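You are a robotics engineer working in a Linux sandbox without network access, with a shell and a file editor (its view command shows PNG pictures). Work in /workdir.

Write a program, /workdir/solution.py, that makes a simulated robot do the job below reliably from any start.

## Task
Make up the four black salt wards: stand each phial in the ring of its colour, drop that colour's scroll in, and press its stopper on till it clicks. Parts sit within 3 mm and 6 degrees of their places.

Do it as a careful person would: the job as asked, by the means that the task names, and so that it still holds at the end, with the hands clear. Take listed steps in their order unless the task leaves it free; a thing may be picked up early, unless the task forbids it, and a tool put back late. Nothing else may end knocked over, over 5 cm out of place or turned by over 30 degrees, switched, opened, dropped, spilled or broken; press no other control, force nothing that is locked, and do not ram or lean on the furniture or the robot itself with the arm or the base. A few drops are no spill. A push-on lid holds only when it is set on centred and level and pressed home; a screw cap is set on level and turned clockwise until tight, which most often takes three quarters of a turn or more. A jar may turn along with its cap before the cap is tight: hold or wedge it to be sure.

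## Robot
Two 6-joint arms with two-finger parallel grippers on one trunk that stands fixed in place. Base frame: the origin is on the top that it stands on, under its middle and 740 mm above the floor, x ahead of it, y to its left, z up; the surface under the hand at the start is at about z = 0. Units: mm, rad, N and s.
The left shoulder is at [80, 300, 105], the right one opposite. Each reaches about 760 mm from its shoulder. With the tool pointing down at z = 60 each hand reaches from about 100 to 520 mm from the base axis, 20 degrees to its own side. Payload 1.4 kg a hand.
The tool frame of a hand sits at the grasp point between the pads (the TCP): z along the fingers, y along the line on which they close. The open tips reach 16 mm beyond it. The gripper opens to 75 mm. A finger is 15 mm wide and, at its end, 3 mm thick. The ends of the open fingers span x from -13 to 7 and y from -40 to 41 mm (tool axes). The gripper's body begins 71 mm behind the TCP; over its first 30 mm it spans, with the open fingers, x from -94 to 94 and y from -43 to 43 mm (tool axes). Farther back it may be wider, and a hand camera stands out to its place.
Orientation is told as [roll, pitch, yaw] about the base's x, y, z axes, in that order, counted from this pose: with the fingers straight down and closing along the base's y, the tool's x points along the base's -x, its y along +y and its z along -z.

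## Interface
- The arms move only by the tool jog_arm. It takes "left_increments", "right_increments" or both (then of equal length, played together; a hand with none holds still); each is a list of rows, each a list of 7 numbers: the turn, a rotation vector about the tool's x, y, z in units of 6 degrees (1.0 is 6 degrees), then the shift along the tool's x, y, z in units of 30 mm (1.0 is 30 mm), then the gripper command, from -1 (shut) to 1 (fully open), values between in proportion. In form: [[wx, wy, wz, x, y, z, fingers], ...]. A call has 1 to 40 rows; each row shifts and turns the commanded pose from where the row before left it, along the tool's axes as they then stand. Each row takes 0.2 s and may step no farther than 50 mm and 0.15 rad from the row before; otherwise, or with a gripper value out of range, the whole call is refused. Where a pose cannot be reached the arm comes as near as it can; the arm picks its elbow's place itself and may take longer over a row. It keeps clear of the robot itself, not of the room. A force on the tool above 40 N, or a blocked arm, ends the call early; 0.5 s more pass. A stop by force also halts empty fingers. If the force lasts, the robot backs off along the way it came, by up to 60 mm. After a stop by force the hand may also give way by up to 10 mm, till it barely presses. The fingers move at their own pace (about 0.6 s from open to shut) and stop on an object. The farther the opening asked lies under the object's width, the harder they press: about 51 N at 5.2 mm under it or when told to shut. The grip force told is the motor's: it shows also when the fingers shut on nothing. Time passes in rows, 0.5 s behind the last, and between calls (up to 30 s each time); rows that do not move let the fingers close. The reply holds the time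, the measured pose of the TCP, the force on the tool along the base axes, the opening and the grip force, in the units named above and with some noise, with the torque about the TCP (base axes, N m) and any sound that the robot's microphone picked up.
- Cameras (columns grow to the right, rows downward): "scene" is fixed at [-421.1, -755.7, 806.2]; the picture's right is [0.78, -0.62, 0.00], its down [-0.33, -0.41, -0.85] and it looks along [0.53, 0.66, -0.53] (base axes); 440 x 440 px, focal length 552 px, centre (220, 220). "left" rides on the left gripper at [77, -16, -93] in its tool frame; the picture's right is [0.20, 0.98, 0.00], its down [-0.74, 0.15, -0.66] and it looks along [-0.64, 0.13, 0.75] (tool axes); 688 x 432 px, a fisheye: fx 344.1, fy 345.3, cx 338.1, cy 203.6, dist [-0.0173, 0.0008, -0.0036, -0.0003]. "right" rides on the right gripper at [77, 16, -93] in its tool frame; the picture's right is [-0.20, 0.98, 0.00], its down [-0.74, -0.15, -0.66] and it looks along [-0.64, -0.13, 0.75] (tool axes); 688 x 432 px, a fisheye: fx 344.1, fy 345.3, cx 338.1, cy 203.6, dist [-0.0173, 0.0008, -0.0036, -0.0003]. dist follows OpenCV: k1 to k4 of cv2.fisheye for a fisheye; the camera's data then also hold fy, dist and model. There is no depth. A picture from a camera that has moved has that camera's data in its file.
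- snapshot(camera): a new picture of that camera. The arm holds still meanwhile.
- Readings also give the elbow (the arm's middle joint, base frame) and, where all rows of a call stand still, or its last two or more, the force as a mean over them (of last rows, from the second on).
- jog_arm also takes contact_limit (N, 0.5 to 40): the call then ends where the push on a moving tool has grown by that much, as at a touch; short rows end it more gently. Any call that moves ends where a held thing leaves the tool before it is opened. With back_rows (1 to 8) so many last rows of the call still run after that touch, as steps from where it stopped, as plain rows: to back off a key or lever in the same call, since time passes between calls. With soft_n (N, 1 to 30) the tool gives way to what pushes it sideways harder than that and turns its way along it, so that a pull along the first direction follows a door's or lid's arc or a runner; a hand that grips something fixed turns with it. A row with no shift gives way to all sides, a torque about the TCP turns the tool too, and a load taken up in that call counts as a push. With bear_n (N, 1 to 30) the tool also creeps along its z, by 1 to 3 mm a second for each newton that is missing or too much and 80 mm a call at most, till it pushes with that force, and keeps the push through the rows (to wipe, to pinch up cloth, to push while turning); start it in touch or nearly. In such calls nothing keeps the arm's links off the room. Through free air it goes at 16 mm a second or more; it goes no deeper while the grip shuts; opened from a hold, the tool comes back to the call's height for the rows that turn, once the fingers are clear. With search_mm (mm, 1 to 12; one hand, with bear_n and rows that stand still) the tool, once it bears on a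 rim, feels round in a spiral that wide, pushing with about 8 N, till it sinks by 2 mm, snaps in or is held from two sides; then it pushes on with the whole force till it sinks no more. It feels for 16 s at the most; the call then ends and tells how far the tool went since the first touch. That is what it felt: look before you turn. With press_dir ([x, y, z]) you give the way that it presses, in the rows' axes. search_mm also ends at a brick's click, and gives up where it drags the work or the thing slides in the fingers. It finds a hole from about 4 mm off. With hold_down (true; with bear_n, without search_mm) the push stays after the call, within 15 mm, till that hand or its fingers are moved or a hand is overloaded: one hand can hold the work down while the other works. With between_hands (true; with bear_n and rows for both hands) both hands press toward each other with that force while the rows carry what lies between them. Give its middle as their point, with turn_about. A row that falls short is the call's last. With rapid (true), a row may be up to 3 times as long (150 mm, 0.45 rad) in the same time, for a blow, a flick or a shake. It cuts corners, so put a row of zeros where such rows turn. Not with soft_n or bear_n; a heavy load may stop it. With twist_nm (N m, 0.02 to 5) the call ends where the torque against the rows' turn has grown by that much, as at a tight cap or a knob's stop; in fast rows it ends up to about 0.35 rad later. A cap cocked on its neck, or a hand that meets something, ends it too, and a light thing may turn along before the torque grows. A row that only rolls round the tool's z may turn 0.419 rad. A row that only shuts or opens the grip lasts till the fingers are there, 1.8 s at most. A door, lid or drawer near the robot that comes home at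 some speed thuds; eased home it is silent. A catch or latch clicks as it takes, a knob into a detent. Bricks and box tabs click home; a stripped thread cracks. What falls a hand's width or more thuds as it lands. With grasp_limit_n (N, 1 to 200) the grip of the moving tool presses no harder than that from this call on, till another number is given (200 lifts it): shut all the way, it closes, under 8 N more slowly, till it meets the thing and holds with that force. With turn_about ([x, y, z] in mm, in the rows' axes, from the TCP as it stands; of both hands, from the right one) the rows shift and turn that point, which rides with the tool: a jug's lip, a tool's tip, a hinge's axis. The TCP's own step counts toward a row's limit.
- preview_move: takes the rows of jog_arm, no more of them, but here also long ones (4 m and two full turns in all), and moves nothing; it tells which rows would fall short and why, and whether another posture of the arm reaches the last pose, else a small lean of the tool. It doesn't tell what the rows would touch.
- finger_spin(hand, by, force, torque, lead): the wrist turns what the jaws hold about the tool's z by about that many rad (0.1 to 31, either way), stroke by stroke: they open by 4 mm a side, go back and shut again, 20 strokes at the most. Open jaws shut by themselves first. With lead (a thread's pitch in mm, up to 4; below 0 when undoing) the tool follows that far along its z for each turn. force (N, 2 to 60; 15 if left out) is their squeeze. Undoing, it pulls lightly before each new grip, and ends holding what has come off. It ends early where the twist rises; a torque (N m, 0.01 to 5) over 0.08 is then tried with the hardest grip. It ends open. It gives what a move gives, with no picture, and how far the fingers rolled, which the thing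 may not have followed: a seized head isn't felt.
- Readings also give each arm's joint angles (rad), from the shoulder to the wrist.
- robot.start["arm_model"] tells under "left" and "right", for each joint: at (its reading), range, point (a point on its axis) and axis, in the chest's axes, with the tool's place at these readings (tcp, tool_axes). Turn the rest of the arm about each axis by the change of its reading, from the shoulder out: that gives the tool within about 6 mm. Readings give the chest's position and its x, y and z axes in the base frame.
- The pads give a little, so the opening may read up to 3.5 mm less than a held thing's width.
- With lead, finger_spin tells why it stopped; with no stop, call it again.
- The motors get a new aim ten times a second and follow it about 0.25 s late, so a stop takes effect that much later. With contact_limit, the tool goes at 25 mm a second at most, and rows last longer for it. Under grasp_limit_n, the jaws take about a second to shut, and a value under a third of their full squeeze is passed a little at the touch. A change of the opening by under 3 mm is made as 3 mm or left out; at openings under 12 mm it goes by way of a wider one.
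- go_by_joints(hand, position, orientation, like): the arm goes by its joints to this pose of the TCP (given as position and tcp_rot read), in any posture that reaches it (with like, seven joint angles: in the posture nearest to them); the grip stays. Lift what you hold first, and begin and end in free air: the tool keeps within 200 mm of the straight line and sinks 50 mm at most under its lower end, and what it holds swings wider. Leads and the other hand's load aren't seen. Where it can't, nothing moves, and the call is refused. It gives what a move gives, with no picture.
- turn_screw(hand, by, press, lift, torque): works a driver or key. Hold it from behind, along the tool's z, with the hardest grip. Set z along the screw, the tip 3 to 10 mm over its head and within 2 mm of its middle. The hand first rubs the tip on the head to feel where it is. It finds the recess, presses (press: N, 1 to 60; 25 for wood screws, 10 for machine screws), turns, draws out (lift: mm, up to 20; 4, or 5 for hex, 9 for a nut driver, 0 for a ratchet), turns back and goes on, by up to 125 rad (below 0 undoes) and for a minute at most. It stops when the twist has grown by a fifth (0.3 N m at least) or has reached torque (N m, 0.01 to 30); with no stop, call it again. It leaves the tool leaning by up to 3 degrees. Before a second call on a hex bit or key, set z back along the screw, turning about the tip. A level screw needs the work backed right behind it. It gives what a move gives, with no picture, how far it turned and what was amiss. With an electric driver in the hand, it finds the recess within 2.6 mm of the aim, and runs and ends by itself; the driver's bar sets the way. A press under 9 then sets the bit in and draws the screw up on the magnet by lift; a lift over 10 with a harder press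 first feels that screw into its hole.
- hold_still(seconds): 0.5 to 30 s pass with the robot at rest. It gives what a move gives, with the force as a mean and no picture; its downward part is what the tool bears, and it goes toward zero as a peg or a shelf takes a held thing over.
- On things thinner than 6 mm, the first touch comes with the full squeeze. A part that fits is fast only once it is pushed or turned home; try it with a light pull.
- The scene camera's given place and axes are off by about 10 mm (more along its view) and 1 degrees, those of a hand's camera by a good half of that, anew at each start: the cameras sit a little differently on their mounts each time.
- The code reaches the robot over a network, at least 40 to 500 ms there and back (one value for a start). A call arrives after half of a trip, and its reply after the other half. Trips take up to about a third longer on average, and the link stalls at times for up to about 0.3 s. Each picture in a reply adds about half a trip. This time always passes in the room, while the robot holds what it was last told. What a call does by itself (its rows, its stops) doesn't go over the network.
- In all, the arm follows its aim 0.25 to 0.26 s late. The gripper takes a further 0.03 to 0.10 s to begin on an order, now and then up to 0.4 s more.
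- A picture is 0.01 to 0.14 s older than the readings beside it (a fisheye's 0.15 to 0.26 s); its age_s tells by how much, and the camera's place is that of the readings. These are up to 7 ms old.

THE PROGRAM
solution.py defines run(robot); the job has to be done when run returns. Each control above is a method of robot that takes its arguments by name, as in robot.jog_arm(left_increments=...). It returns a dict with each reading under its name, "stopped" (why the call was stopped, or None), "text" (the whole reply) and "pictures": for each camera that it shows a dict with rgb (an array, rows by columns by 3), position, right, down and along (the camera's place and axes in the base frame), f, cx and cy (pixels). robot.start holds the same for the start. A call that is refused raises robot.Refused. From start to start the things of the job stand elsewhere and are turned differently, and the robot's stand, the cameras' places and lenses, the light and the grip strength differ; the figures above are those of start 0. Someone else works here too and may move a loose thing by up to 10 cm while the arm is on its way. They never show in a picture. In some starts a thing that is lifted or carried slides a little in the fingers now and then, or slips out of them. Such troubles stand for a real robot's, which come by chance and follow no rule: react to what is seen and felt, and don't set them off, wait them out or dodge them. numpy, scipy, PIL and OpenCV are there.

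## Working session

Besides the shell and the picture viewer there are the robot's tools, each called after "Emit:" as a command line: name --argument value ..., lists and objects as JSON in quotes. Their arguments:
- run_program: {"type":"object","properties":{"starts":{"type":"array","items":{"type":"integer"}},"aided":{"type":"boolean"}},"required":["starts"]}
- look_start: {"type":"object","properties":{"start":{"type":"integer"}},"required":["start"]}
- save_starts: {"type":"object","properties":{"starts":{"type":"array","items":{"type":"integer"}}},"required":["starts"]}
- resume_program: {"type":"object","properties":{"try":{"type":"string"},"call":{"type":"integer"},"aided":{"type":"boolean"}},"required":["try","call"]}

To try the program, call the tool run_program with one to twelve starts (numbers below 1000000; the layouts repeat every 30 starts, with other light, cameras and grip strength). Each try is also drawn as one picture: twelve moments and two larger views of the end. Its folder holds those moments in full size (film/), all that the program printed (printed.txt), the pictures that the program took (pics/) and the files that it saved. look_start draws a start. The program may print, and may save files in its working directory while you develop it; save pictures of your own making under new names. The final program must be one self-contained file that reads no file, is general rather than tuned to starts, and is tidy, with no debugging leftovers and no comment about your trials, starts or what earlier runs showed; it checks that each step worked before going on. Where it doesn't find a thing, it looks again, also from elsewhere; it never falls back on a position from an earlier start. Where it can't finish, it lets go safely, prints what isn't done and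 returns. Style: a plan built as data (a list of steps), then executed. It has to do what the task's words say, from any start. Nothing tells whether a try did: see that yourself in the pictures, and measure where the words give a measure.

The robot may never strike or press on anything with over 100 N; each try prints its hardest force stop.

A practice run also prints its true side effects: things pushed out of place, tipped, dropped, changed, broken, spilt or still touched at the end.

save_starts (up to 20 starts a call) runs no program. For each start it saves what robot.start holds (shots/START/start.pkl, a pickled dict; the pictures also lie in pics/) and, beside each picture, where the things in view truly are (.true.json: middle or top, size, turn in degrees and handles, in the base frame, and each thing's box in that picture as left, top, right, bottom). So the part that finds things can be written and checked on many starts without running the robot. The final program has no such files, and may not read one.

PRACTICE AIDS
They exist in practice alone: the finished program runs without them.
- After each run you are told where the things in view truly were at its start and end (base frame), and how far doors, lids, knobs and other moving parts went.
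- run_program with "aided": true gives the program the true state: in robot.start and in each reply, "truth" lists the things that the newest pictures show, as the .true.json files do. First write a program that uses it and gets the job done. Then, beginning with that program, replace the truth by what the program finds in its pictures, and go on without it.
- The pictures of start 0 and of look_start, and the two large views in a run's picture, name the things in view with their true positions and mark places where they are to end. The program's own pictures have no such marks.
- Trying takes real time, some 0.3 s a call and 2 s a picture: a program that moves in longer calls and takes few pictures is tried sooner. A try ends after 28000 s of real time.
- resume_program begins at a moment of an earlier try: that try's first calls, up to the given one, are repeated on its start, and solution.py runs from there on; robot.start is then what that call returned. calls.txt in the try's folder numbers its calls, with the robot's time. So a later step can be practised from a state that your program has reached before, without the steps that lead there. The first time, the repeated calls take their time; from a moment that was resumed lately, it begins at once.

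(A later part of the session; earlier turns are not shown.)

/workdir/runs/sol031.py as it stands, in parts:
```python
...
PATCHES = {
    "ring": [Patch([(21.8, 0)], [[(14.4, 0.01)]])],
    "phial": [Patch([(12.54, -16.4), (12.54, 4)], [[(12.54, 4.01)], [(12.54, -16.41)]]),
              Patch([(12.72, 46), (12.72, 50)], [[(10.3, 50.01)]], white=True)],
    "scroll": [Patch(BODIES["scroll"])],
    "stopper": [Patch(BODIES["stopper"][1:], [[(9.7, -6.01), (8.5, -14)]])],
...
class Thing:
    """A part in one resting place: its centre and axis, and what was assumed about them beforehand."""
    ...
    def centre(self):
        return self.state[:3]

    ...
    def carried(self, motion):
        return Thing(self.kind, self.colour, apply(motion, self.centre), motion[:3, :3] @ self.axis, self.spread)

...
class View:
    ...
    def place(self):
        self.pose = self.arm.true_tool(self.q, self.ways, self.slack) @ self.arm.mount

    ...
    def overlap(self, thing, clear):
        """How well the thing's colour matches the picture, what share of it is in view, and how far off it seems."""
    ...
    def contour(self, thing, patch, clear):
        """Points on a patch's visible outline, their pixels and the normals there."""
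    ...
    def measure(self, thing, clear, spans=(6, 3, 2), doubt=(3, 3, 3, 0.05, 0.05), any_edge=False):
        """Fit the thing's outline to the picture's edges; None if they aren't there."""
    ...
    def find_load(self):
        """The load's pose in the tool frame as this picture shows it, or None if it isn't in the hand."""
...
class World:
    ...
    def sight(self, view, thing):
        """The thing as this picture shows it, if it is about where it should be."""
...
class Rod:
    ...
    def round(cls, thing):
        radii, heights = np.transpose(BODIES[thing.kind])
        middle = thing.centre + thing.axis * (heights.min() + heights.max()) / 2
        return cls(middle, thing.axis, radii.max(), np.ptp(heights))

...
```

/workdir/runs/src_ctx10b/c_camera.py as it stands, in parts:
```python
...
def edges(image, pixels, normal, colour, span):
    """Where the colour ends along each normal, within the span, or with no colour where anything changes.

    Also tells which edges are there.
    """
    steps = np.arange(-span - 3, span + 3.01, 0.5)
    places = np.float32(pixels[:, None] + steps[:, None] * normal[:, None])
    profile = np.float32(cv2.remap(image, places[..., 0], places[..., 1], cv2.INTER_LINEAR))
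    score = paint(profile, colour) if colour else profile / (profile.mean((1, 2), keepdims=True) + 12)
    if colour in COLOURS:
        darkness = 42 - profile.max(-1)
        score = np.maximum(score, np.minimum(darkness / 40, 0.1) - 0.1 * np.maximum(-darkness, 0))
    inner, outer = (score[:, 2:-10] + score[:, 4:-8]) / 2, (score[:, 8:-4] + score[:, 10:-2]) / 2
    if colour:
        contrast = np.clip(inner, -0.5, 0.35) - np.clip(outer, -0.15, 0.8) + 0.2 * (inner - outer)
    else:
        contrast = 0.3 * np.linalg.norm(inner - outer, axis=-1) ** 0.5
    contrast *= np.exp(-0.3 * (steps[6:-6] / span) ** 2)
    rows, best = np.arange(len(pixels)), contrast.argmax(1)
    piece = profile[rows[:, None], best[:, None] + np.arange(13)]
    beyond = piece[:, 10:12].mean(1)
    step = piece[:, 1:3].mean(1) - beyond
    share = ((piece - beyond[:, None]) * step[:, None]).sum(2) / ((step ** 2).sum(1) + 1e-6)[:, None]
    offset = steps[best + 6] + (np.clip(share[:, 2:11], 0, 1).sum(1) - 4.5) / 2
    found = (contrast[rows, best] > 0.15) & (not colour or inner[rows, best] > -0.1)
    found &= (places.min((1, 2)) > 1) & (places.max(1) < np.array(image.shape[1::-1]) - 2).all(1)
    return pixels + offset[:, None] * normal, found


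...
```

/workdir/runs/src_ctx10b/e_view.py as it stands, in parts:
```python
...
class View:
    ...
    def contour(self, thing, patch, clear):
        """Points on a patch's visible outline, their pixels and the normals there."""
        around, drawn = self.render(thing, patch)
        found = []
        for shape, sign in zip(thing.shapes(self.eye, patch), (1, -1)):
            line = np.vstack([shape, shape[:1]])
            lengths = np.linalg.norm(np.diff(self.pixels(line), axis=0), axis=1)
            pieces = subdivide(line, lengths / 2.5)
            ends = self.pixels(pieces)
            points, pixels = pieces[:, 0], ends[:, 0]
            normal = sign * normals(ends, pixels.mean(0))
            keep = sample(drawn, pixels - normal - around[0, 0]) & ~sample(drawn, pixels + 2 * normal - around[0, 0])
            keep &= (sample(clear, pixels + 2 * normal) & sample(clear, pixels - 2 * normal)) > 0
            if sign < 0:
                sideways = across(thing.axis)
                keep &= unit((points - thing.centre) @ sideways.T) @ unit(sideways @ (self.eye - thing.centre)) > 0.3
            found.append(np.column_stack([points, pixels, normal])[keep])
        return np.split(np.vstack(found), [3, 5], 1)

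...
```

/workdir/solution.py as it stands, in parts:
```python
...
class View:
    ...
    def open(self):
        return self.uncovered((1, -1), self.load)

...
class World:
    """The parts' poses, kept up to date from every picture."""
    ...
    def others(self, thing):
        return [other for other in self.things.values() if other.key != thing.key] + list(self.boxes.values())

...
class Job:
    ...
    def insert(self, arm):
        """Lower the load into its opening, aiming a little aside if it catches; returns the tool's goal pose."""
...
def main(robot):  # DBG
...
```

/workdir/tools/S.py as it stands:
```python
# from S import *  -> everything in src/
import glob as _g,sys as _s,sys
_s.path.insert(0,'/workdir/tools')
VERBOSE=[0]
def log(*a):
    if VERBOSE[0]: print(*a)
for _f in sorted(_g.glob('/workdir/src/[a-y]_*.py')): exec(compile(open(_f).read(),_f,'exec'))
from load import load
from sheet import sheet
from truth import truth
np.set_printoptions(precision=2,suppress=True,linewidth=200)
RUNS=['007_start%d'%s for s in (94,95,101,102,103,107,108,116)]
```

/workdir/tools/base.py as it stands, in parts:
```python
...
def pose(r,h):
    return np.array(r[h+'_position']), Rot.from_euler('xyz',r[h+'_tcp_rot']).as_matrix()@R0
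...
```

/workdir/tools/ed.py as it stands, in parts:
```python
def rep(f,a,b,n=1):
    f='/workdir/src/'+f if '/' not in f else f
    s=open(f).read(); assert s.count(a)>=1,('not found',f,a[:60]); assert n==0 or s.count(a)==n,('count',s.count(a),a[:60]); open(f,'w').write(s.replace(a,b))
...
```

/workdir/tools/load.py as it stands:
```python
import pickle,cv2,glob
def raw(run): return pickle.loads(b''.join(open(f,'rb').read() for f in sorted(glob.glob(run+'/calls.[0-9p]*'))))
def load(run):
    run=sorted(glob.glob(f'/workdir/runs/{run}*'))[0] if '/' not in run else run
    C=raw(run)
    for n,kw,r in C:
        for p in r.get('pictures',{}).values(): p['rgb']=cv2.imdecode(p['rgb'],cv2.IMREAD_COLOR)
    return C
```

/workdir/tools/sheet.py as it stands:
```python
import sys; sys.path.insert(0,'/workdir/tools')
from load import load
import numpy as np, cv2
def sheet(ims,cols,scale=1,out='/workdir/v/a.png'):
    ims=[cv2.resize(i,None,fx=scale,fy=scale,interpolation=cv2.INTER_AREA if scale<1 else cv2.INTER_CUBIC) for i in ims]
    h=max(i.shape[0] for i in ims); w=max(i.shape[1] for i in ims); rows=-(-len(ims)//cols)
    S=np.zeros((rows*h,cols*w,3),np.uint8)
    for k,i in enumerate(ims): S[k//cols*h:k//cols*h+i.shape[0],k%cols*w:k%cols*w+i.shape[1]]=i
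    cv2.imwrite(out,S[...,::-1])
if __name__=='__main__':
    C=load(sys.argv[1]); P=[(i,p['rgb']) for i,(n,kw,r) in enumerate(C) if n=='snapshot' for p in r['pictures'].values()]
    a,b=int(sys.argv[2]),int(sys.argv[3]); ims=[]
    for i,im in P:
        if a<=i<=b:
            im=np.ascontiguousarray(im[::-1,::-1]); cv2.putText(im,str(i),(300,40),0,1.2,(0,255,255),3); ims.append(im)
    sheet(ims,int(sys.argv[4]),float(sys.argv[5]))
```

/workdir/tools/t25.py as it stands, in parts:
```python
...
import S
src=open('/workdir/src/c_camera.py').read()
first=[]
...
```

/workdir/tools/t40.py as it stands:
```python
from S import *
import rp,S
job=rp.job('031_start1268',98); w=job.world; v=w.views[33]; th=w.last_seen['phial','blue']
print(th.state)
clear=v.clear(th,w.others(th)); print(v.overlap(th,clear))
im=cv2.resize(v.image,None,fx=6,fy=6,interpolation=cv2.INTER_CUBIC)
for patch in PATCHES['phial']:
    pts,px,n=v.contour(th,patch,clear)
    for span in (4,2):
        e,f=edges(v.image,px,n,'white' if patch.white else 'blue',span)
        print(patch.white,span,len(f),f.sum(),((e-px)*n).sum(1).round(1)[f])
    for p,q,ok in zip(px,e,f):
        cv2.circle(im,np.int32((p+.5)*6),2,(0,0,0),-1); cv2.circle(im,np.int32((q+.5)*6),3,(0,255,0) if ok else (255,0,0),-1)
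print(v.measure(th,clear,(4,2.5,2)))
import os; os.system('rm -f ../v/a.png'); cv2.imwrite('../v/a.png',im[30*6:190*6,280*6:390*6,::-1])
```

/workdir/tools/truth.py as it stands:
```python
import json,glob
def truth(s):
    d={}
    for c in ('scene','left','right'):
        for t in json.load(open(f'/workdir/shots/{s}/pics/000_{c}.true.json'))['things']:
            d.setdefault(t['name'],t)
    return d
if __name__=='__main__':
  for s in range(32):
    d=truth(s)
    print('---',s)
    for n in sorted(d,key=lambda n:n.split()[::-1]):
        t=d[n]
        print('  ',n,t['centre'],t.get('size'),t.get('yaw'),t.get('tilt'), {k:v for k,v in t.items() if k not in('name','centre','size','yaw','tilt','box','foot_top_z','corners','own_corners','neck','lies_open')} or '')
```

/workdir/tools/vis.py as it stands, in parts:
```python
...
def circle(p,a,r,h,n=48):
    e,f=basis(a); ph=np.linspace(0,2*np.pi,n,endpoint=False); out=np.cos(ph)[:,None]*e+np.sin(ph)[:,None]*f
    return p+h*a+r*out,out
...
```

```bash
cd /workdir/tools && cat > col.py <<'E'
# col.py RUN : replay the run; keep every (view, phial, others) that World.observe tried -> v/col_RUN.pkl
import sys,pickle,os,types
sys.path.insert(0,'/workdir/tools')
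def data(run):
    import S
    class U(pickle.Unpickler):
        def find_class(s,m,n): return getattr(S,n) if m=='sol' else super().find_class(m,n)
    return U(open(f'/workdir/v/col_{run}.pkl','rb')).load()
if __name__=='__main__':
    from load import load
    run=sys.argv[1]; C=load(run)
    M=types.ModuleType('sol'); sys.modules['sol']=M; exec(open(f'/workdir/runs/{run}/solution.py').read(),M.__dict__); M.log=lambda *a:None
    D=[]; obs=M.World.observe; ts=M.World.take_stock; W=[]
    def hook(w,v):
        obs(w,v); D.extend((v,t,w.others(t)) for t in w.things.values())
    def hook2(w):
        ts(w); W.append(w); D.extend((v,t,w.others(t)) for t in w.things.values() for v in w.views)
    M.World.observe=hook; M.World.take_stock=hook2
    class Fake:
        class Refused(Exception): pass
        def __init__(s): s.i=0; s.start=C[0][2]; s.calls=[]
        def __reduce__(s): return (dict,())
        def __getattr__(s,name):
            if name.startswith('__'): raise AttributeError
            def f(**kw):
                s.i+=1; assert C[s.i][0]==name,(s.i,name); return C[s.i][2]
            return f
    M.main(Fake())
    pickle.dump((W[0],D),open(f'/workdir/v/col_{run}.pkl','wb'))
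E
export OMP_NUM_THREADS=1 OPENBLAS_NUM_THREADS=1; time (echo 1268 1671 1609 1547 | tr ' ' '\n' | xargs -P2 -I{} python3 col.py 031_start{}); ls -la ../v/col_*; grep -B14 -A16 "entering.* -\?0\.[0-9]\]" ../runs/031_start1609/log.txt | cut -c1-150
```

```text
setback: the blue phial is not where it seemed
setback: the blue phial is not where it seemed
setback: the right arm stopped short: stopped in row 14 (right hand): the held thing left the tool; the commanded pose is now the measured one
-rw-r--r-- 1 agent agent 151793021 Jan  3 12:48 ../v/col_031_start1268.pkl
-rw-r--r-- 1 agent agent 142828552 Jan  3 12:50 ../v/col_031_start1547.pkl
-rw-r--r-- 1 agent agent 129143496 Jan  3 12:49 ../v/col_031_start1609.pkl
-rw-r--r-- 1 agent agent 127352914 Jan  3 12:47 ../v/col_031_start1671.pkl
   shift [ 0.68  0.3  -0.06  0.01 -0.01 -0.  ] at [377.61 311.65  54.06   0.02   0.     1.  ]
   at grasp [0.3 0.4 0.2]
   gripped 24.1 26.3 [0.4 0.3 0.7]
   load (0, 0, 0) 0.93 0.89 [-0.1 -0.2 -0.9] 2.1
   view 29 gri:1 bph:2 [-0.01  0.01 -0.01  0.02  0.07 -0.  ]
   route room 30.0 rows 13
   load (0, 0, 0) 0.72 0.81 [0.6 0.4 0.2] 2.3
   view 30 rri:1 gri:4 gst:1 bri:3 yri:1 rph:2 [ 0.08  0.   -0.01 -0.02 -0.06 -0.01]
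   aim [-14.4   7.9  86. ] lean 19 [426.8  48.2  59.9]
   load (0, 0, 0) 0.75 0.77 [-0.2  0.   0. ] 0.2
   view 31 rri:2 gri:6 gst:8 bri:4 yst:3 yri:1 bsc:1 rph:2 [ 0.07  0.03 -0.   -0.02  0.03  0.01]
   trust 3
   aim [-0.5  0.5 34.5] lean 19 [426.6  48.2  59.9]
      miss [-0.3 -0.5  0.3]
   entering (0, 0) [-1.   0.4 -0.5] 3.8
   load (0, 0, 0) 0.73 0.76 [0.2 0.2 0.2] 1.1
   view 32 rri:1 gri:5 gst:6 bri:4 yst:3 yri:1 bsc:1 rph:1 [-0.05  0.01 -0.01 -0.03  0.07 -0.02]
   aim [ 2.   1.  38.1] lean 19 [426.5  48.1  60. ]
      miss [-0.6  0.7 -2.3]
      miss [-0.5 -0.2 -1.6]
      miss [ 0.  -0.5 -0.3]
   entering (0, 0) [-0.9 -0.4 -9.1] 1.9
   down [-0.8  0.2  0.2] 2.1
   view 33 rri:1 gri:2 bri:4 yri:0 bsc:4 rph:9 [-0.01 -0.    0.01 -0.04 -0.09 -0.06]
   votes green phial 0.65 0.7 0
   in place [0. 0. 0. 0. 0. 0.]
stand blue 99
   hop blue phial left lean 20 cost 0.5 direct 0.5 to [327.7 -81.   59.9   0.    0.    1. ]
   route room 23.4 rows 10
   view 34 rri:1 gri:1 bri:1 yri:2 yph:1 bph:2 rph:7 gph:5 [ 0.03 -0.    0.01  0.01 -0.03 -0.03]
   shift [ 0.88 -0.12  0.02  0.   -0.   -0.  ] at [321.34 215.34  54.04   0.02   0.     1.  ]
real	5m6.373s
user	9m6.185s
sys	0m3.101s
```

```bash
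cd /workdir/tools && cat > t41.py <<'E'
# t41.py KIND RUN.. : sighting rate / quality / misfit where the colour matches
from S import *
import col,collections
kind=sys.argv[1]
for run in sys.argv[2:]:
    W,D=col.data(run); R=collections.defaultdict(list)
    for v in W.views: v.place()
    for v,t,others in D:
        if t.kind!=kind and kind!='all': continue
        if np.linalg.norm(t.centre-v.eye)>450: continue
        clear=v.clear(t,others); m,sh,_=v.overlap(t,clear)
        mouth=t.kind=='phial' and sh<.15 and np.linalg.norm(t.centre+50*t.axis-v.eye)<220
        if mouth: s=None
        elif sh<.5 or m<.45: continue
        s=v.measure(t,clear,(4,2,2),(2,2,.3,.01,.01)) if mouth else v.measure(t,clear,(4,2.5,2))
        mis=np.linalg.norm(s.weight@(s.state-t.carried(np.linalg.inv(v.pose)).state)) if s else np.nan
        R[t.kind,'mouth' if mouth else t.colour if kind=='all' else 'board' if t.centre[2]<57 else 'holder'].append((m,s.quality if s else 0,mis))
    for k in sorted(R):
        a=np.array(R[k]); ok=a[:,1]>0
        print(run,k,len(a),'match %.2f rate %.2f quality %.2f'%(a[:,0].mean(),ok.mean(),a[ok,1].mean()),'misfit',np.nanpercentile(a[:,2],[50,90]))
E
export OMP_NUM_THREADS=1; R="031_start1268 031_start1671 031_start1609 031_start1547"; python3 t41.py phial $R 2>/dev/null & python3 t41.py all 031_start1268 031_start1671 > ../v/a.txt; wait; cat ../v/a.txt
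```

```text
031_start1268 ('phial', 'board') 36 match 0.83 rate 0.94 quality 0.80 misfit [1.4  3.56]
031_start1268 ('phial', 'holder') 94 match 0.70 rate 0.71 quality 0.63 misfit [1.89 4.65]
031_start1268 ('phial', 'mouth') 82 match 0.11 rate 0.34 quality 0.63 misfit [1.44 1.99]
031_start1671 ('phial', 'board') 34 match 0.83 rate 0.94 quality 0.75 misfit [1.46 2.21]
031_start1671 ('phial', 'holder') 64 match 0.73 rate 0.89 quality 0.72 misfit [1.73 2.99]
031_start1671 ('phial', 'mouth') 83 match 0.01 rate 0.23 quality 0.82 misfit [1.27 2.  ]
031_start1609 ('phial', 'board') 31 match 0.83 rate 1.00 quality 0.76 misfit [2.2  4.68]
031_start1609 ('phial', 'holder') 76 match 0.72 rate 0.93 quality 0.67 misfit [1.62 8.95]
031_start1609 ('phial', 'mouth') 69 match 0.02 rate 0.25 quality 0.70 misfit [1.01 1.88]
031_start1547 ('phial', 'board') 31 match 0.86 rate 1.00 quality 0.75 misfit [1.97 4.26]
031_start1547 ('phial', 'holder') 64 match 0.70 rate 0.88 quality 0.72 misfit [1.21 2.57]
031_start1547 ('phial', 'mouth') 107 match 0.04 rate 0.28 quality 0.73 misfit [1.47 3.13]
031_start1268 ('phial', 'blue') 36 match 0.71 rate 0.67 quality 0.62 misfit [2.5 5.2]
031_start1268 ('phial', 'green') 29 match 0.71 rate 0.83 quality 0.69 misfit [1.72 3.02]
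031_start1268 ('phial', 'mouth') 82 match 0.11 rate 0.34 quality 0.63 misfit [1.44 1.99]
031_start1268 ('phial', 'red') 41 match 0.73 rate 0.76 quality 0.68 misfit [1.83 3.26]
031_start1268 ('phial', 'yellow') 24 match 0.80 rate 0.92 quality 0.77 misfit [1.34 4.44]
031_start1268 ('ring', 'blue') 31 match 0.84 rate 1.00 quality 0.92 misfit [2.46 5.26]
031_start1268 ('ring', 'green') 19 match 0.86 rate 1.00 quality 0.91 misfit [2.35 5.48]
031_start1268 ('ring', 'red') 27 match 0.79 rate 1.00 quality 0.84 misfit [1.48 2.95]
031_start1268 ('ring', 'yellow') 31 match 0.77 rate 0.87 quality 0.89 misfit [2.31 4.79]
031_start1268 ('scroll', 'blue') 23 match 0.74 rate 0.78 quality 0.73 misfit [1.48 2.37]
031_start1268 ('scroll', 'green') 38 match 0.75 rate 0.55 quality 0.68 misfit [1.54 4.61]
031_start1268 ('scroll', 'red') 34 match 0.77 rate 0.68 quality 0.66 misfit [2.62 8.93]
031_start1268 ('scroll', 'yellow') 37 match 0.81 rate 0.73 quality 0.69 misfit [ 2.55 16.58]
031_start1268 ('stopper', 'blue') 18 match 0.89 rate 1.00 quality 0.87 misfit [2.32 4.85]
031_start1268 ('stopper', 'green') 31 match 0.84 rate 1.00 quality 0.84 misfit [1.83 3.48]
031_start1268 ('stopper', 'red') 40 match 0.92 rate 1.00 quality 0.96 misfit [1.93 3.41]
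031_start1268 ('stopper', 'yellow') 51 match 0.92 rate 0.98 quality 0.90 misfit [1.86 3.42]
031_start1671 ('phial', 'blue') 20 match 0.75 rate 0.95 quality 0.71 misfit [1.61 2.99]
031_start1671 ('phial', 'green') 26 match 0.78 rate 0.81 quality 0.71 misfit [1.63 3.03]
031_start1671 ('phial', 'mouth') 83 match 0.01 rate 0.23 quality 0.82 misfit [1.27 2.  ]
031_start1671 ('phial', 'red') 33 match 0.74 rate 0.94 quality 0.75 misfit [1.67 2.52]
031_start1671 ('phial', 'yellow') 19 match 0.82 rate 0.95 quality 0.75 misfit [1.29 2.45]
031_start1671 ('ring', 'blue') 13 match 0.84 rate 1.00 quality 0.89 misfit [1.08 2.6 ]
031_start1671 ('ring', 'green') 20 match 0.79 rate 1.00 quality 0.92 misfit [3.   5.15]
031_start1671 ('ring', 'red') 13 match 0.85 rate 1.00 quality 0.88 misfit [2.15 3.87]
031_start1671 ('ring', 'yellow') 20 match 0.77 rate 1.00 quality 0.94 misfit [2.25 3.74]
031_start1671 ('scroll', 'blue') 27 match 0.72 rate 0.78 quality 0.80 misfit [1.86 3.3 ]
031_start1671 ('scroll', 'green') 40 match 0.75 rate 0.68 quality 0.77 misfit [2.1  4.78]
031_start1671 ('scroll', 'red') 26 match 0.87 rate 0.92 quality 0.69 misfit [2.71 6.45]
031_start1671 ('scroll', 'yellow') 30 match 0.84 rate 0.80 quality 0.70 misfit [ 2.23 15.31]
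031_start1671 ('stopper', 'blue') 16 match 0.88 rate 1.00 quality 0.93 misfit [1.72 2.75]
031_start1671 ('stopper', 'green') 42 match 0.89 rate 1.00 quality 0.95 misfit [1.82 2.45]
031_start1671 ('stopper', 'red') 20 match 0.94 rate 1.00 quality 0.95 misfit [1.69 2.9 ]
031_start1671 ('stopper', 'yellow') 23 match 0.90 rate 1.00 quality 0.88 misfit [1.84 3.1 ]
```

```bash
cd /workdir && cp -r src runs/src_ctx11a && cd tools && python3 - <<'E'
from ed import *
rep('c_camera.py','''    inner, outer = (score''','''    elif colour == "white":
        score -= np.maximum(score.min(1, keepdims=True), 0)
    inner, outer = (score''',1)
E
export OMP_NUM_THREADS=1; R="031_start1268 031_start1671 031_start1609 031_start1547"; python3 t41.py phial $R 2>/dev/null; python3 t40.py | tail -3 | cut -c1-400
```

```text
031_start1268 ('phial', 'board') 36 match 0.83 rate 1.00 quality 0.83 misfit [1.49 3.34]
031_start1268 ('phial', 'holder') 94 match 0.70 rate 0.87 quality 0.64 misfit [2.06 8.52]
031_start1268 ('phial', 'mouth') 82 match 0.11 rate 0.38 quality 0.68 misfit [1.63 2.23]
031_start1671 ('phial', 'board') 34 match 0.83 rate 1.00 quality 0.80 misfit [1.4  2.19]
031_start1671 ('phial', 'holder') 64 match 0.73 rate 0.92 quality 0.73 misfit [1.68 2.99]
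031_start1671 ('phial', 'mouth') 83 match 0.01 rate 0.29 quality 0.82 misfit [1.3  2.12]
031_start1609 ('phial', 'board') 31 match 0.83 rate 1.00 quality 0.81 misfit [2.13 3.89]
031_start1609 ('phial', 'holder') 76 match 0.72 rate 0.95 quality 0.68 misfit [1.56 9.07]
031_start1609 ('phial', 'mouth') 69 match 0.02 rate 0.26 quality 0.72 misfit [1.01 2.02]
031_start1547 ('phial', 'board') 31 match 0.86 rate 1.00 quality 0.79 misfit [1.74 4.17]
031_start1547 ('phial', 'holder') 64 match 0.70 rate 0.89 quality 0.73 misfit [1.27 2.36]
031_start1547 ('phial', 'mouth') 107 match 0.04 rate 0.29 quality 0.74 misfit [1.5 2.6]
       [ -0.86,   7.35,   2.55,   0.  ,   0.  ,   0.  ],
       [ -0.39,   1.54,  -0.07, -68.65,  73.24, 138.52],
       [  0.65,   0.56,   0.02, 175.37,  44.76,  52.88]]), quality=np.float64(0.6132075471698113), misfit=0.0)
```

```bash
cd /workdir/tools && cat > t42.py <<'E'
from S import *
import col,os
W,D=col.data(sys.argv[1]); ims=[]
for v in W.views: v.place()
for v,t,others in D:
    if t.kind!='phial' or np.linalg.norm(t.centre-v.eye)>450: continue
    clear=v.clear(t,others); m,sh,_=v.overlap(t,clear)
    if sh<.5 or m<.45: continue
    s=v.measure(t,clear,(4,2.5,2))
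    if not s: continue
    mis=np.linalg.norm(s.weight@(s.state-t.carried(np.linalg.inv(v.pose)).state))
    if mis>5:
        f=Thing(*t.key,s.state[:3],s.state[3:]).carried(v.pose)
        print(W.views.index(v),t,round(mis,1),round(s.quality,2),t.state,f.state-t.state)
        K=3; im=cv2.resize(v.image,None,fx=K,fy=K,interpolation=cv2.INTER_CUBIC); P=[]
        for th,c in ((t,(0,0,0)),(f,(255,0,255))):
            for patch in PATCHES['phial']:
                for p in v.contour(th,patch,clear)[1]: cv2.circle(im,np.int32((p+.5)*K),1,c,-1); P.append(p)
        c=np.int32((np.min(P,0)+np.max(P,0))/2*K); im=cv2.copyMakeBorder(im,200,200,200,200,0); ims.append(im[c[1]:c[1]+400,c[0]+50:c[0]+350])
os.system('rm -f ../v/a.png'); sheet(ims[:10],5)
E
python3 t42.py 031_start1268
```

```text
18 blue phial 5.4 0.76 [318.29 346.73  54.15   0.01   0.01   1.  ] [-3.59 -2.56  2.52  0.02  0.01 -0.  ]
27 red phial 9.4 0.58 [445.04  91.57  60.05   0.01  -0.01   1.  ] [ 2.94 -1.12 -3.2   0.08 -0.02 -0.  ]
30 red phial 7.2 0.51 [445.04  91.57  60.05   0.01  -0.01   1.  ] [ 1.45 -1.28 -2.38  0.06 -0.05 -0.  ]
32 red phial 8.3 0.59 [445.04  91.57  60.05   0.01  -0.01   1.  ] [ 1.68 -1.2  -2.29  0.08 -0.04 -0.01]
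33 green phial 12.0 0.6 [420.56 196.98  60.07   0.    -0.     1.  ] [-0.62  0.36 -0.53  0.11 -0.06 -0.01]
34 green phial 6.4 0.56 [420.56 196.98  60.07   0.    -0.     1.  ] [ 0.11 -0.07 -0.59  0.06 -0.02 -0.  ]
35 green phial 6.6 0.65 [420.56 196.98  60.07   0.    -0.     1.  ] [ 5.62 -0.84 -6.27  0.09 -0.01 -0.  ]
42 red phial 6.6 0.52 [445.04  91.57  60.05   0.01  -0.01   1.  ] [ 2.87 -1.75 -3.6   0.06 -0.04 -0.  ]
43 red phial 5.5 0.59 [445.04  91.57  60.05   0.01  -0.01   1.  ] [ 0.33 -0.63 -0.7   0.01 -0.04 -0.  ]
45 green phial 6.8 0.56 [420.56 196.98  60.07   0.    -0.     1.  ] [ 1.23 -0.56 -1.59  0.08 -0.02 -0.  ]
46 green phial 6.2 0.54 [420.56 196.98  60.07   0.    -0.     1.  ] [ 4.17 -0.51 -4.73  0.08 -0.01 -0.  ]
57 red phial 5.7 0.76 [445.04  91.57  60.05   0.01  -0.01   1.  ] [ 2.19 -2.84 -3.22 -0.01 -0.    0.  ]
57 blue phial 13.9 0.48 [457.87  38.92  59.99  -0.     0.     1.  ] [-3.61  6.85  5.06  0.   -0.04 -0.  ]
58 red phial 9.8 0.66 [445.04  91.57  60.05   0.01  -0.01   1.  ] [-1.23  1.61  1.53  0.06 -0.04 -0.  ]
63 yellow phial 8.0 0.6 [432.86 144.14  60.09   0.01   0.     1.  ] [-2.39 -0.34  4.48  0.   -0.    0.  ]
66 red phial 9.1 0.64 [445.04  91.57  60.05   0.01  -0.01   1.  ] [ 1.67 -1.41 -2.24  0.08 -0.06 -0.01]
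66 blue phial 10.7 0.68 [457.87  38.92  59.99  -0.     0.     1.  ] [-0.43  0.51 -0.01  0.07 -0.06 -0.  ]
67 yellow phial 10.2 0.52 [432.86 144.14  60.09   0.01   0.     1.  ] [ 0.53 -0.28 -1.39  0.08 -0.05 -0.01]
68 yellow phial 12.0 0.66 [432.86 144.14  60.09   0.01   0.     1.  ] [ 0.55 -0.21 -1.1   0.09 -0.04 -0.01]
73 blue phial 5.7 0.45 [457.87  38.92  59.99  -0.     0.     1.  ] [ 0.71 -0.04 -1.73  0.04 -0.03 -0.  ]
93 blue phial 8.5 0.5 [457.87  38.92  59.99  -0.     0.     1.  ] [ 3.32 -2.26 -6.04 -0.02 -0.06 -0.  ]
```

View /workdir/v/a.png

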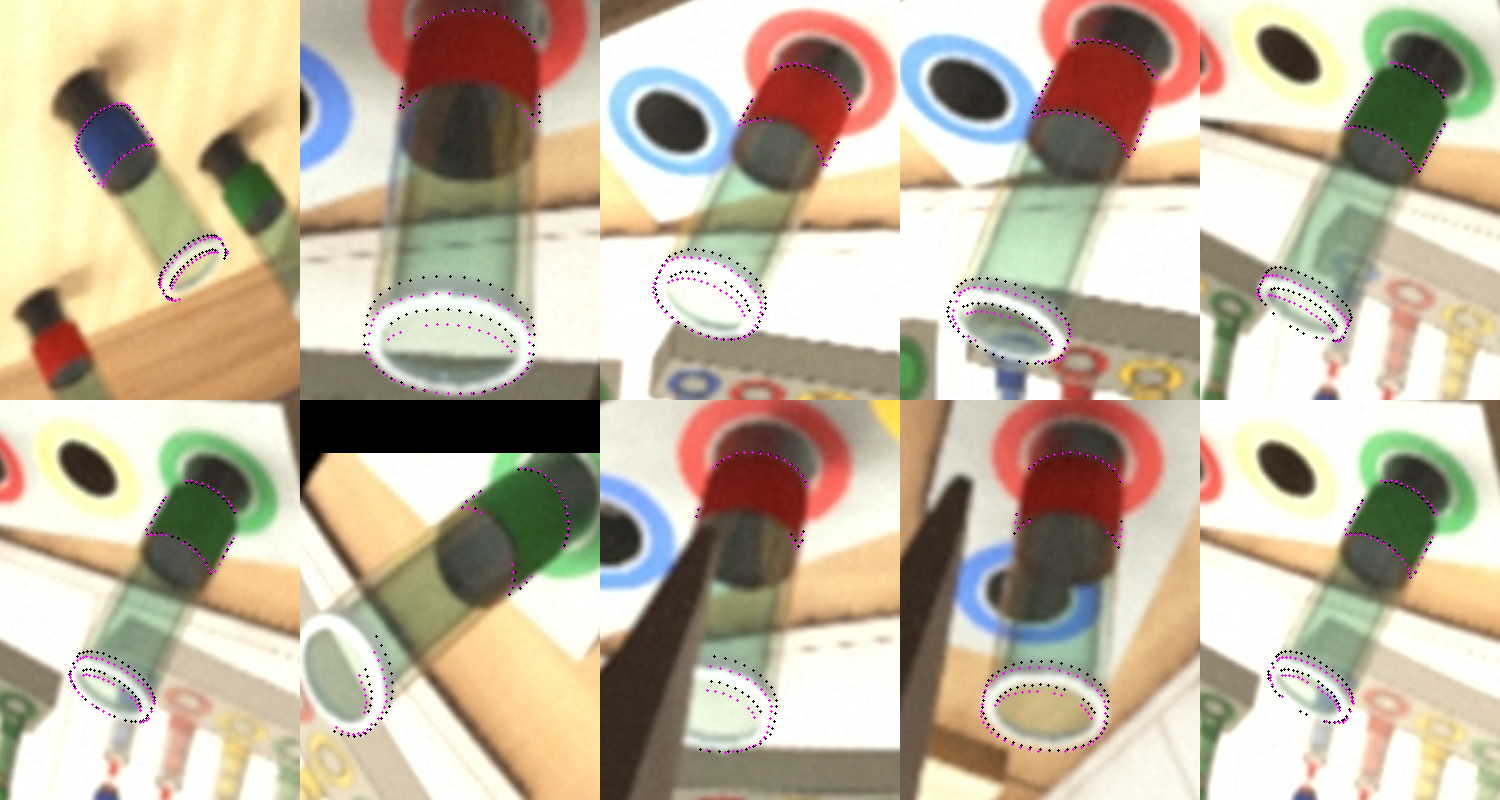

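```bash
cd /workdir/tools && python3 - <<'E'
from ed import *
rep('e_view.py','''            found.append(np.column_stack([points, pixels, normal])[keep])''','''            elif patch.white:
                # A rim's side may be lit or in shade, so its lower edge tells nothing.
                keep &= (points - thing.centre) @ thing.axis > patch.height - 1.5
            found.append(np.column_stack([points, pixels, normal])[keep])''',1)
E
export OMP_NUM_THREADS=1; R="031_start1268 031_start1671 031_start1609 031_start1547"; python3 t41.py phial $R 2>/dev/null & python3 t42.py 031_start1268 > ../v/a.txt; wait; cat ../v/a.txt
```

```text
031_start1268 ('phial', 'board') 36 match 0.83 rate 1.00 quality 0.90 misfit [1.27 2.71]
031_start1268 ('phial', 'holder') 94 match 0.70 rate 0.87 quality 0.69 misfit [1.72 2.87]
031_start1268 ('phial', 'mouth') 82 match 0.11 rate 0.44 quality 0.77 misfit [1.62 2.26]
031_start1671 ('phial', 'board') 34 match 0.83 rate 1.00 quality 0.86 misfit [1.1  1.82]
031_start1671 ('phial', 'holder') 64 match 0.73 rate 0.92 quality 0.76 misfit [1.67 2.59]
031_start1671 ('phial', 'mouth') 83 match 0.01 rate 0.28 quality 0.86 misfit [1.46 2.06]
031_start1609 ('phial', 'board') 31 match 0.83 rate 1.00 quality 0.91 misfit [2.42 2.98]
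031_start1609 ('phial', 'holder') 76 match 0.72 rate 0.95 quality 0.78 misfit [1.5  2.48]
031_start1609 ('phial', 'mouth') 69 match 0.02 rate 0.25 quality 0.85 misfit [1.06 2.06]
031_start1547 ('phial', 'board') 31 match 0.86 rate 1.00 quality 0.87 misfit [1.67 3.69]
031_start1547 ('phial', 'holder') 64 match 0.70 rate 0.91 quality 0.78 misfit [1.24 1.97]
031_start1547 ('phial', 'mouth') 107 match 0.04 rate 0.29 quality 0.80 misfit [1.5 3.7]
57 blue phial 6.0 0.61 [457.87  38.92  59.99  -0.     0.     1.  ] [-2.64  5.07  3.84 -0.02 -0.01 -0.  ]
```

```bash
cd /workdir/tools && sed -i "s#_g.glob('/workdir/src/\[a-y\]_\*.py')#_g.glob(__import__('os').environ.get('SRC','/workdir/src')+'/[a-y]_*.py')#" S.py && grep SRC S.py && cat > t43.py <<'E'
from S import *
import col
for run in sys.argv[1:]:
    W,D=col.data(run); R=[]; L=[]
    for v in W.views: v.place()
    for v,t,others in D:
        if t.kind=='phial' and v.load and v.load.colour==t.colour and np.linalg.norm(v.load.carried(v.pose@np.linalg.inv(v.arm.mount)).centre-t.centre)<160:
            W.others=lambda th:others
            s=W.sight(v,t); lean=np.degrees(np.arccos(-(v.pose@np.linalg.inv(v.arm.mount))[2,2]))
            R.append('%.0f:%s'%(lean,'%.0f/%.1f'%(100*s.quality,np.linalg.norm(s.weight@(s.state-t.carried(np.linalg.inv(v.pose)).state))) if s else '--'))
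    for v in W.views:
        if v.load and v.load.kind=='phial':
            l=v.find_load(); L.append((l.centre-50*l.axis)-(v.load.centre-50*v.load.axis) if l else [9,9,9])
    print(run,' '.join(R)); print('   load end',np.mean(L,0),np.abs(L).max(0))
E
export OMP_NUM_THREADS=1; R="031_start1268 031_start1671 031_start1609 031_start1547"; SRC=/workdir/runs/src_ctx11a python3 t43.py $R & python3 t43.py $R > ../v/a.txt; wait; echo NEW; cat ../v/a.txt
```

```text
for _f in sorted(_g.glob(__import__('os').environ.get('SRC','/workdir/src')+'/[a-y]_*.py')): exec(compile(open(_f).read(),_f,'exec'))
031_start1268 20:64/2.9 19:49/3.3 34:51/4.0 34:-- 19:56/2.5 20:-- 19:-- 41:56/0.8 40:59/1.7 38:62/1.5 37:53/2.3 46:78/1.6 48:71/1.5 20:-- 20:-- 15:46/5.3 15:57/1.3
   load end [-0.37  0.05  0.44] [2.79 0.42 2.31]
031_start1671 20:70/1.5 21:74/2.1 20:73/0.8 19:64/2.9 20:66/3.0 21:55/2.2 20:80/2.2 19:77/0.4 20:81/2.6 20:79/1.0 21:76/1.2 21:75/1.3 20:66/1.1 20:55/2.8 20:-- 20:77/1.5 20:79/1.0 21:80/1.3 21:86/0.8
   load end [-0.08  0.02  0.02] [0.34 0.13 0.22]
031_start1609 21:67/0.7 20:63/0.9 26:50/3.3 25:55/4.6 20:55/4.3 20:58/1.6 20:59/2.7 19:70/1.7 20:74/0.7 20:75/1.0 25:52/1.2 25:55/1.1 19:68/0.6 19:61/1.6 21:65/1.3 21:78/1.3
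   load end [-0.03  0.02  0.03] [0.17 0.12 0.29]
031_start1547 20:78/1.2 20:82/0.6 65:-- 65:59/3.5 65:84/0.7 65:85/1.5 20:75/1.4 20:81/1.6 19:70/1.2 19:81/1.2 20:73/2.1 20:69/0.6 49:-- 50:54/3.0 20:68/1.0 20:71/0.8 20:70/2.4 20:77/1.2 20:80/1.1
   load end [-0.02  0.02 -0.01] [0.22 0.1  0.12]
NEW
031_start1268 20:69/2.1 19:65/3.3 34:65/0.9 34:-- 19:61/2.5 20:60/1.9 19:60/1.3 41:66/0.8 40:91/1.8 38:79/1.4 37:63/2.4 46:98/1.8 48:83/1.9 20:55/0.9 20:55/0.9 15:80/2.5 15:81/0.5
   load end [-0.67  0.07  0.51] [2.84 0.37 2.19]
031_start1671 20:67/1.5 21:82/1.9 20:81/0.8 19:72/2.5 20:66/2.6 21:62/2.6 20:83/1.8 19:88/0.7 20:90/1.1 20:88/1.2 21:86/1.3 21:81/1.7 20:76/0.6 20:63/1.3 20:55/2.4 20:86/1.6 20:81/1.4 21:78/1.5 21:94/1.3
   load end [-0.28  0.07  0.2 ] [0.86 0.23 0.88]
031_start1609 21:89/1.0 20:85/0.9 26:65/3.1 25:66/2.8 20:75/2.7 20:79/1.4 20:75/1.5 19:94/1.7 20:84/0.9 20:88/0.9 25:59/0.6 25:72/2.0 19:73/0.7 19:74/1.6 21:80/0.6 21:92/1.3
   load end [-0.39  0.08  0.33] [2.73 0.45 2.01]
031_start1547 20:87/1.2 20:89/0.5 65:-- 65:70/3.0 65:97/0.9 65:88/1.1 20:89/1.5 20:87/1.5 19:87/1.6 19:94/1.2 20:80/1.6 20:78/0.7 49:-- 50:54/3.0 20:77/0.8 20:72/1.1 20:77/2.0 20:91/1.0 20:91/1.3
   load end [-0.23  0.06  0.09] [1.96 0.39 0.87]
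```

```bash
cd /workdir/tools && export OMP_NUM_THREADS=1 OPENBLAS_NUM_THREADS=1; ls ../runs | grep "^02[6-9]"| tr '\n' ' '; time (echo 029_start1020 026_start137 026_start144 026_start47 024_start131 031_start1578 | tr ' ' '\n' | xargs -P2 -I{} python3 col.py {})
```

```text
026_start132 026_start134 026_start137 026_start144 026_start34 026_start35 026_start43 026_start47 027_start111 027_start36 027_start37 027_start45 027_start46 027_start49 027_start55 028_start1020 028_start1051 028_start1082 028_start1113 028_start1144 028_start1175 028_start1206 028_start1237 029_start1020 setback: the green stopper is not where it seemed
setback: the blue stopper is not where it seemed
setback: the blue stopper is not where it seemed
setback: the right arm stopped short: stopped in row 13 (right hand): the held thing left the tool; the commanded pose is now the measured one
setback: the right arm stopped short: stopped in row 7 (right hand): the held thing left the tool; the commanded pose is now the measured one
real	6m52.868s
user	12m0.821s
sys	0m4.982s
```

```bash
cd /workdir/tools && cat > t44.py <<'E'
from S import *
import col
A=[]
for run in sys.argv[1:]:
    W,D=col.data(run); L={}
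    for v in W.views:
        v.place()
        if v.load and v.load.kind=='phial':
            seq=L.setdefault(v.load.colour,[])
            if seq: v.load=seq[-1]
            seq.append(v.find_load())
    for c,seq in L.items():
        e=np.array([(l.centre-50*l.axis)@np.cross([0,1,0],seq[0].axis) for l in seq]); A+=list(np.diff(e))
        print(run[4:],c[0],e.round(1),end=' ; ')
    print()
print(np.percentile(np.abs(A),[50,75,90,100]))
E
export OMP_NUM_THREADS=1; R="031_start1268 031_start1671 031_start1609 031_start1547 029_start1020 026_start137 026_start144 026_start47 024_start131 031_start1578"; SRC=/workdir/runs/src_ctx11a python3 t44.py $R & python3 t44.py $R > ../v/a.txt; wait; echo NEW; cat ../v/a.txt
```

```text
start1268 r [1.5 1.7 1.5] ; start1268 g [1.8 1.9 2.1] ; start1268 b [1.8 1.8 2.3] ; start1268 y [3.2 3.8 3.2] ; 
start1671 r [3.7 3.9 3.6] ; start1671 g [4.1 5.2 5.7] ; start1671 b [4.1 3.9 4. ] ; start1671 y [4.3 4.5 3.1] ; 
start1609 r [2.4 2.5 2.2] ; start1609 g [2.1 2.1 2.  1.9] ; start1609 b [2.2 2.1 2.1] ; start1609 y [2.6 2.7 3.2] ; 
start1547 r [2.7 2.5 2.6] ; start1547 g [3.6 3.7 3.8 3.7] ; start1547 b [1.4 1.3 1.3] ; start1547 y [3.6 3.8 3.7] ; 
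start1020 r [2.4 2.4 2.2] ; start1020 g [1.8 1.8 1.8] ; start1020 b [2.7 2.8 2.5] ; start1020 y [2.6 2.6 2.7] ; 
start137 r [2.4 2.  2.1] ; start137 g [2.5 2.7 2.4 2.5] ; start137 b [0.9 0.7 0.6] ; start137 y [2.  2.5 2.1] ; 
start144 r [0.4 0.5 0.6] ; start144 g [-0.8 -0.8 -0.8] ; start144 b [2.8 2.9 2.8] ; start144 y [2.8 3.  2.7] ; 
start47 r [2.1 1.8 1.9] ; start47 g [1.8 1.8 2. ] ; start47 b [1.5 1.5 1.5] ; start47 y [2.4 2.7 2.5] ; 
start131 r [-1.8 -1.9 -1.7] ; start131 g [1.4 4.  3.9] ; start131 b [0.8 0.6 0.6] ; start131 y [1.3 1.5 1.3] ; 
start1578 r [1.5 1.6 1.5] ; start1578 g [1.8 2.  1.9] ; start1578 b [2.5 2.6 2.3] ; start1578 y [2.4 2.3 2.5] ; 
[0.13 0.23 0.44 2.55]
NEW
start1268 r [1.5 4.9 4.8] ; start1268 g [1.9 5.3 4.9] ; start1268 b [1.8 1.8 4.3] ; start1268 y [3.2 4.6 6.1] ; 
start1671 r [3.7 3.7 3.6] ; start1671 g [4.2 5.3 5.5] ; start1671 b [4.2 6.8 7. ] ; start1671 y [4.6 4.8 5. ] ; 
start1609 r [2.4 2.5 2.5] ; start1609 g [2.1 4.5 5.  5.1] ; start1609 b [2.2 5.1 5.2] ; start1609 y [2.6 2.6 2.4] ; 
start1547 r [2.6 2.4 2.8] ; start1547 g [3.6 4.  4.  3.8] ; start1547 b [1.4 1.3 1.3] ; start1547 y [3.6 6.  6.3] ; 
start1020 r [2.4 2.7 2.4] ; start1020 g [1.8 1.7 2.2] ; start1020 b [2.7 3.  2.6] ; start1020 y [2.6 2.6 2.9] ; 
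start137 r [2.3 2.  2.2] ; start137 g [2.5 2.7 2.4 2.5] ; start137 b [0.9 0.6 0.5] ; start137 y [2.  3.9 3.7] ; 
start144 r [0.5 0.7 0.5] ; start144 g [-0.7 -0.8 -0.9] ; start144 b [2.8 3.  2.8] ; start144 y [2.8 3.  2.7] ; 
start47 r [2.  1.8 1.8] ; start47 g [1.8 1.9 1.9] ; start47 b [1.6 1.5 1.4] ; start47 y [2.4 2.7 2.5] ; 
start131 r [-1.8 -2.  -1.4] ; start131 g [1.4 3.9 3.9] ; start131 b [0.8 0.5 0.7] ; start131 y [1.3 3.5 3.9] ; 
start1578 r [1.5 1.5 1.5] ; start1578 g [1.9 2.  1.9] ; start1578 b [2.5 2.5 2.3] ; start1578 y [2.4 2.4 2.3] ; 
[0.19 0.35 2.09 3.48]
```

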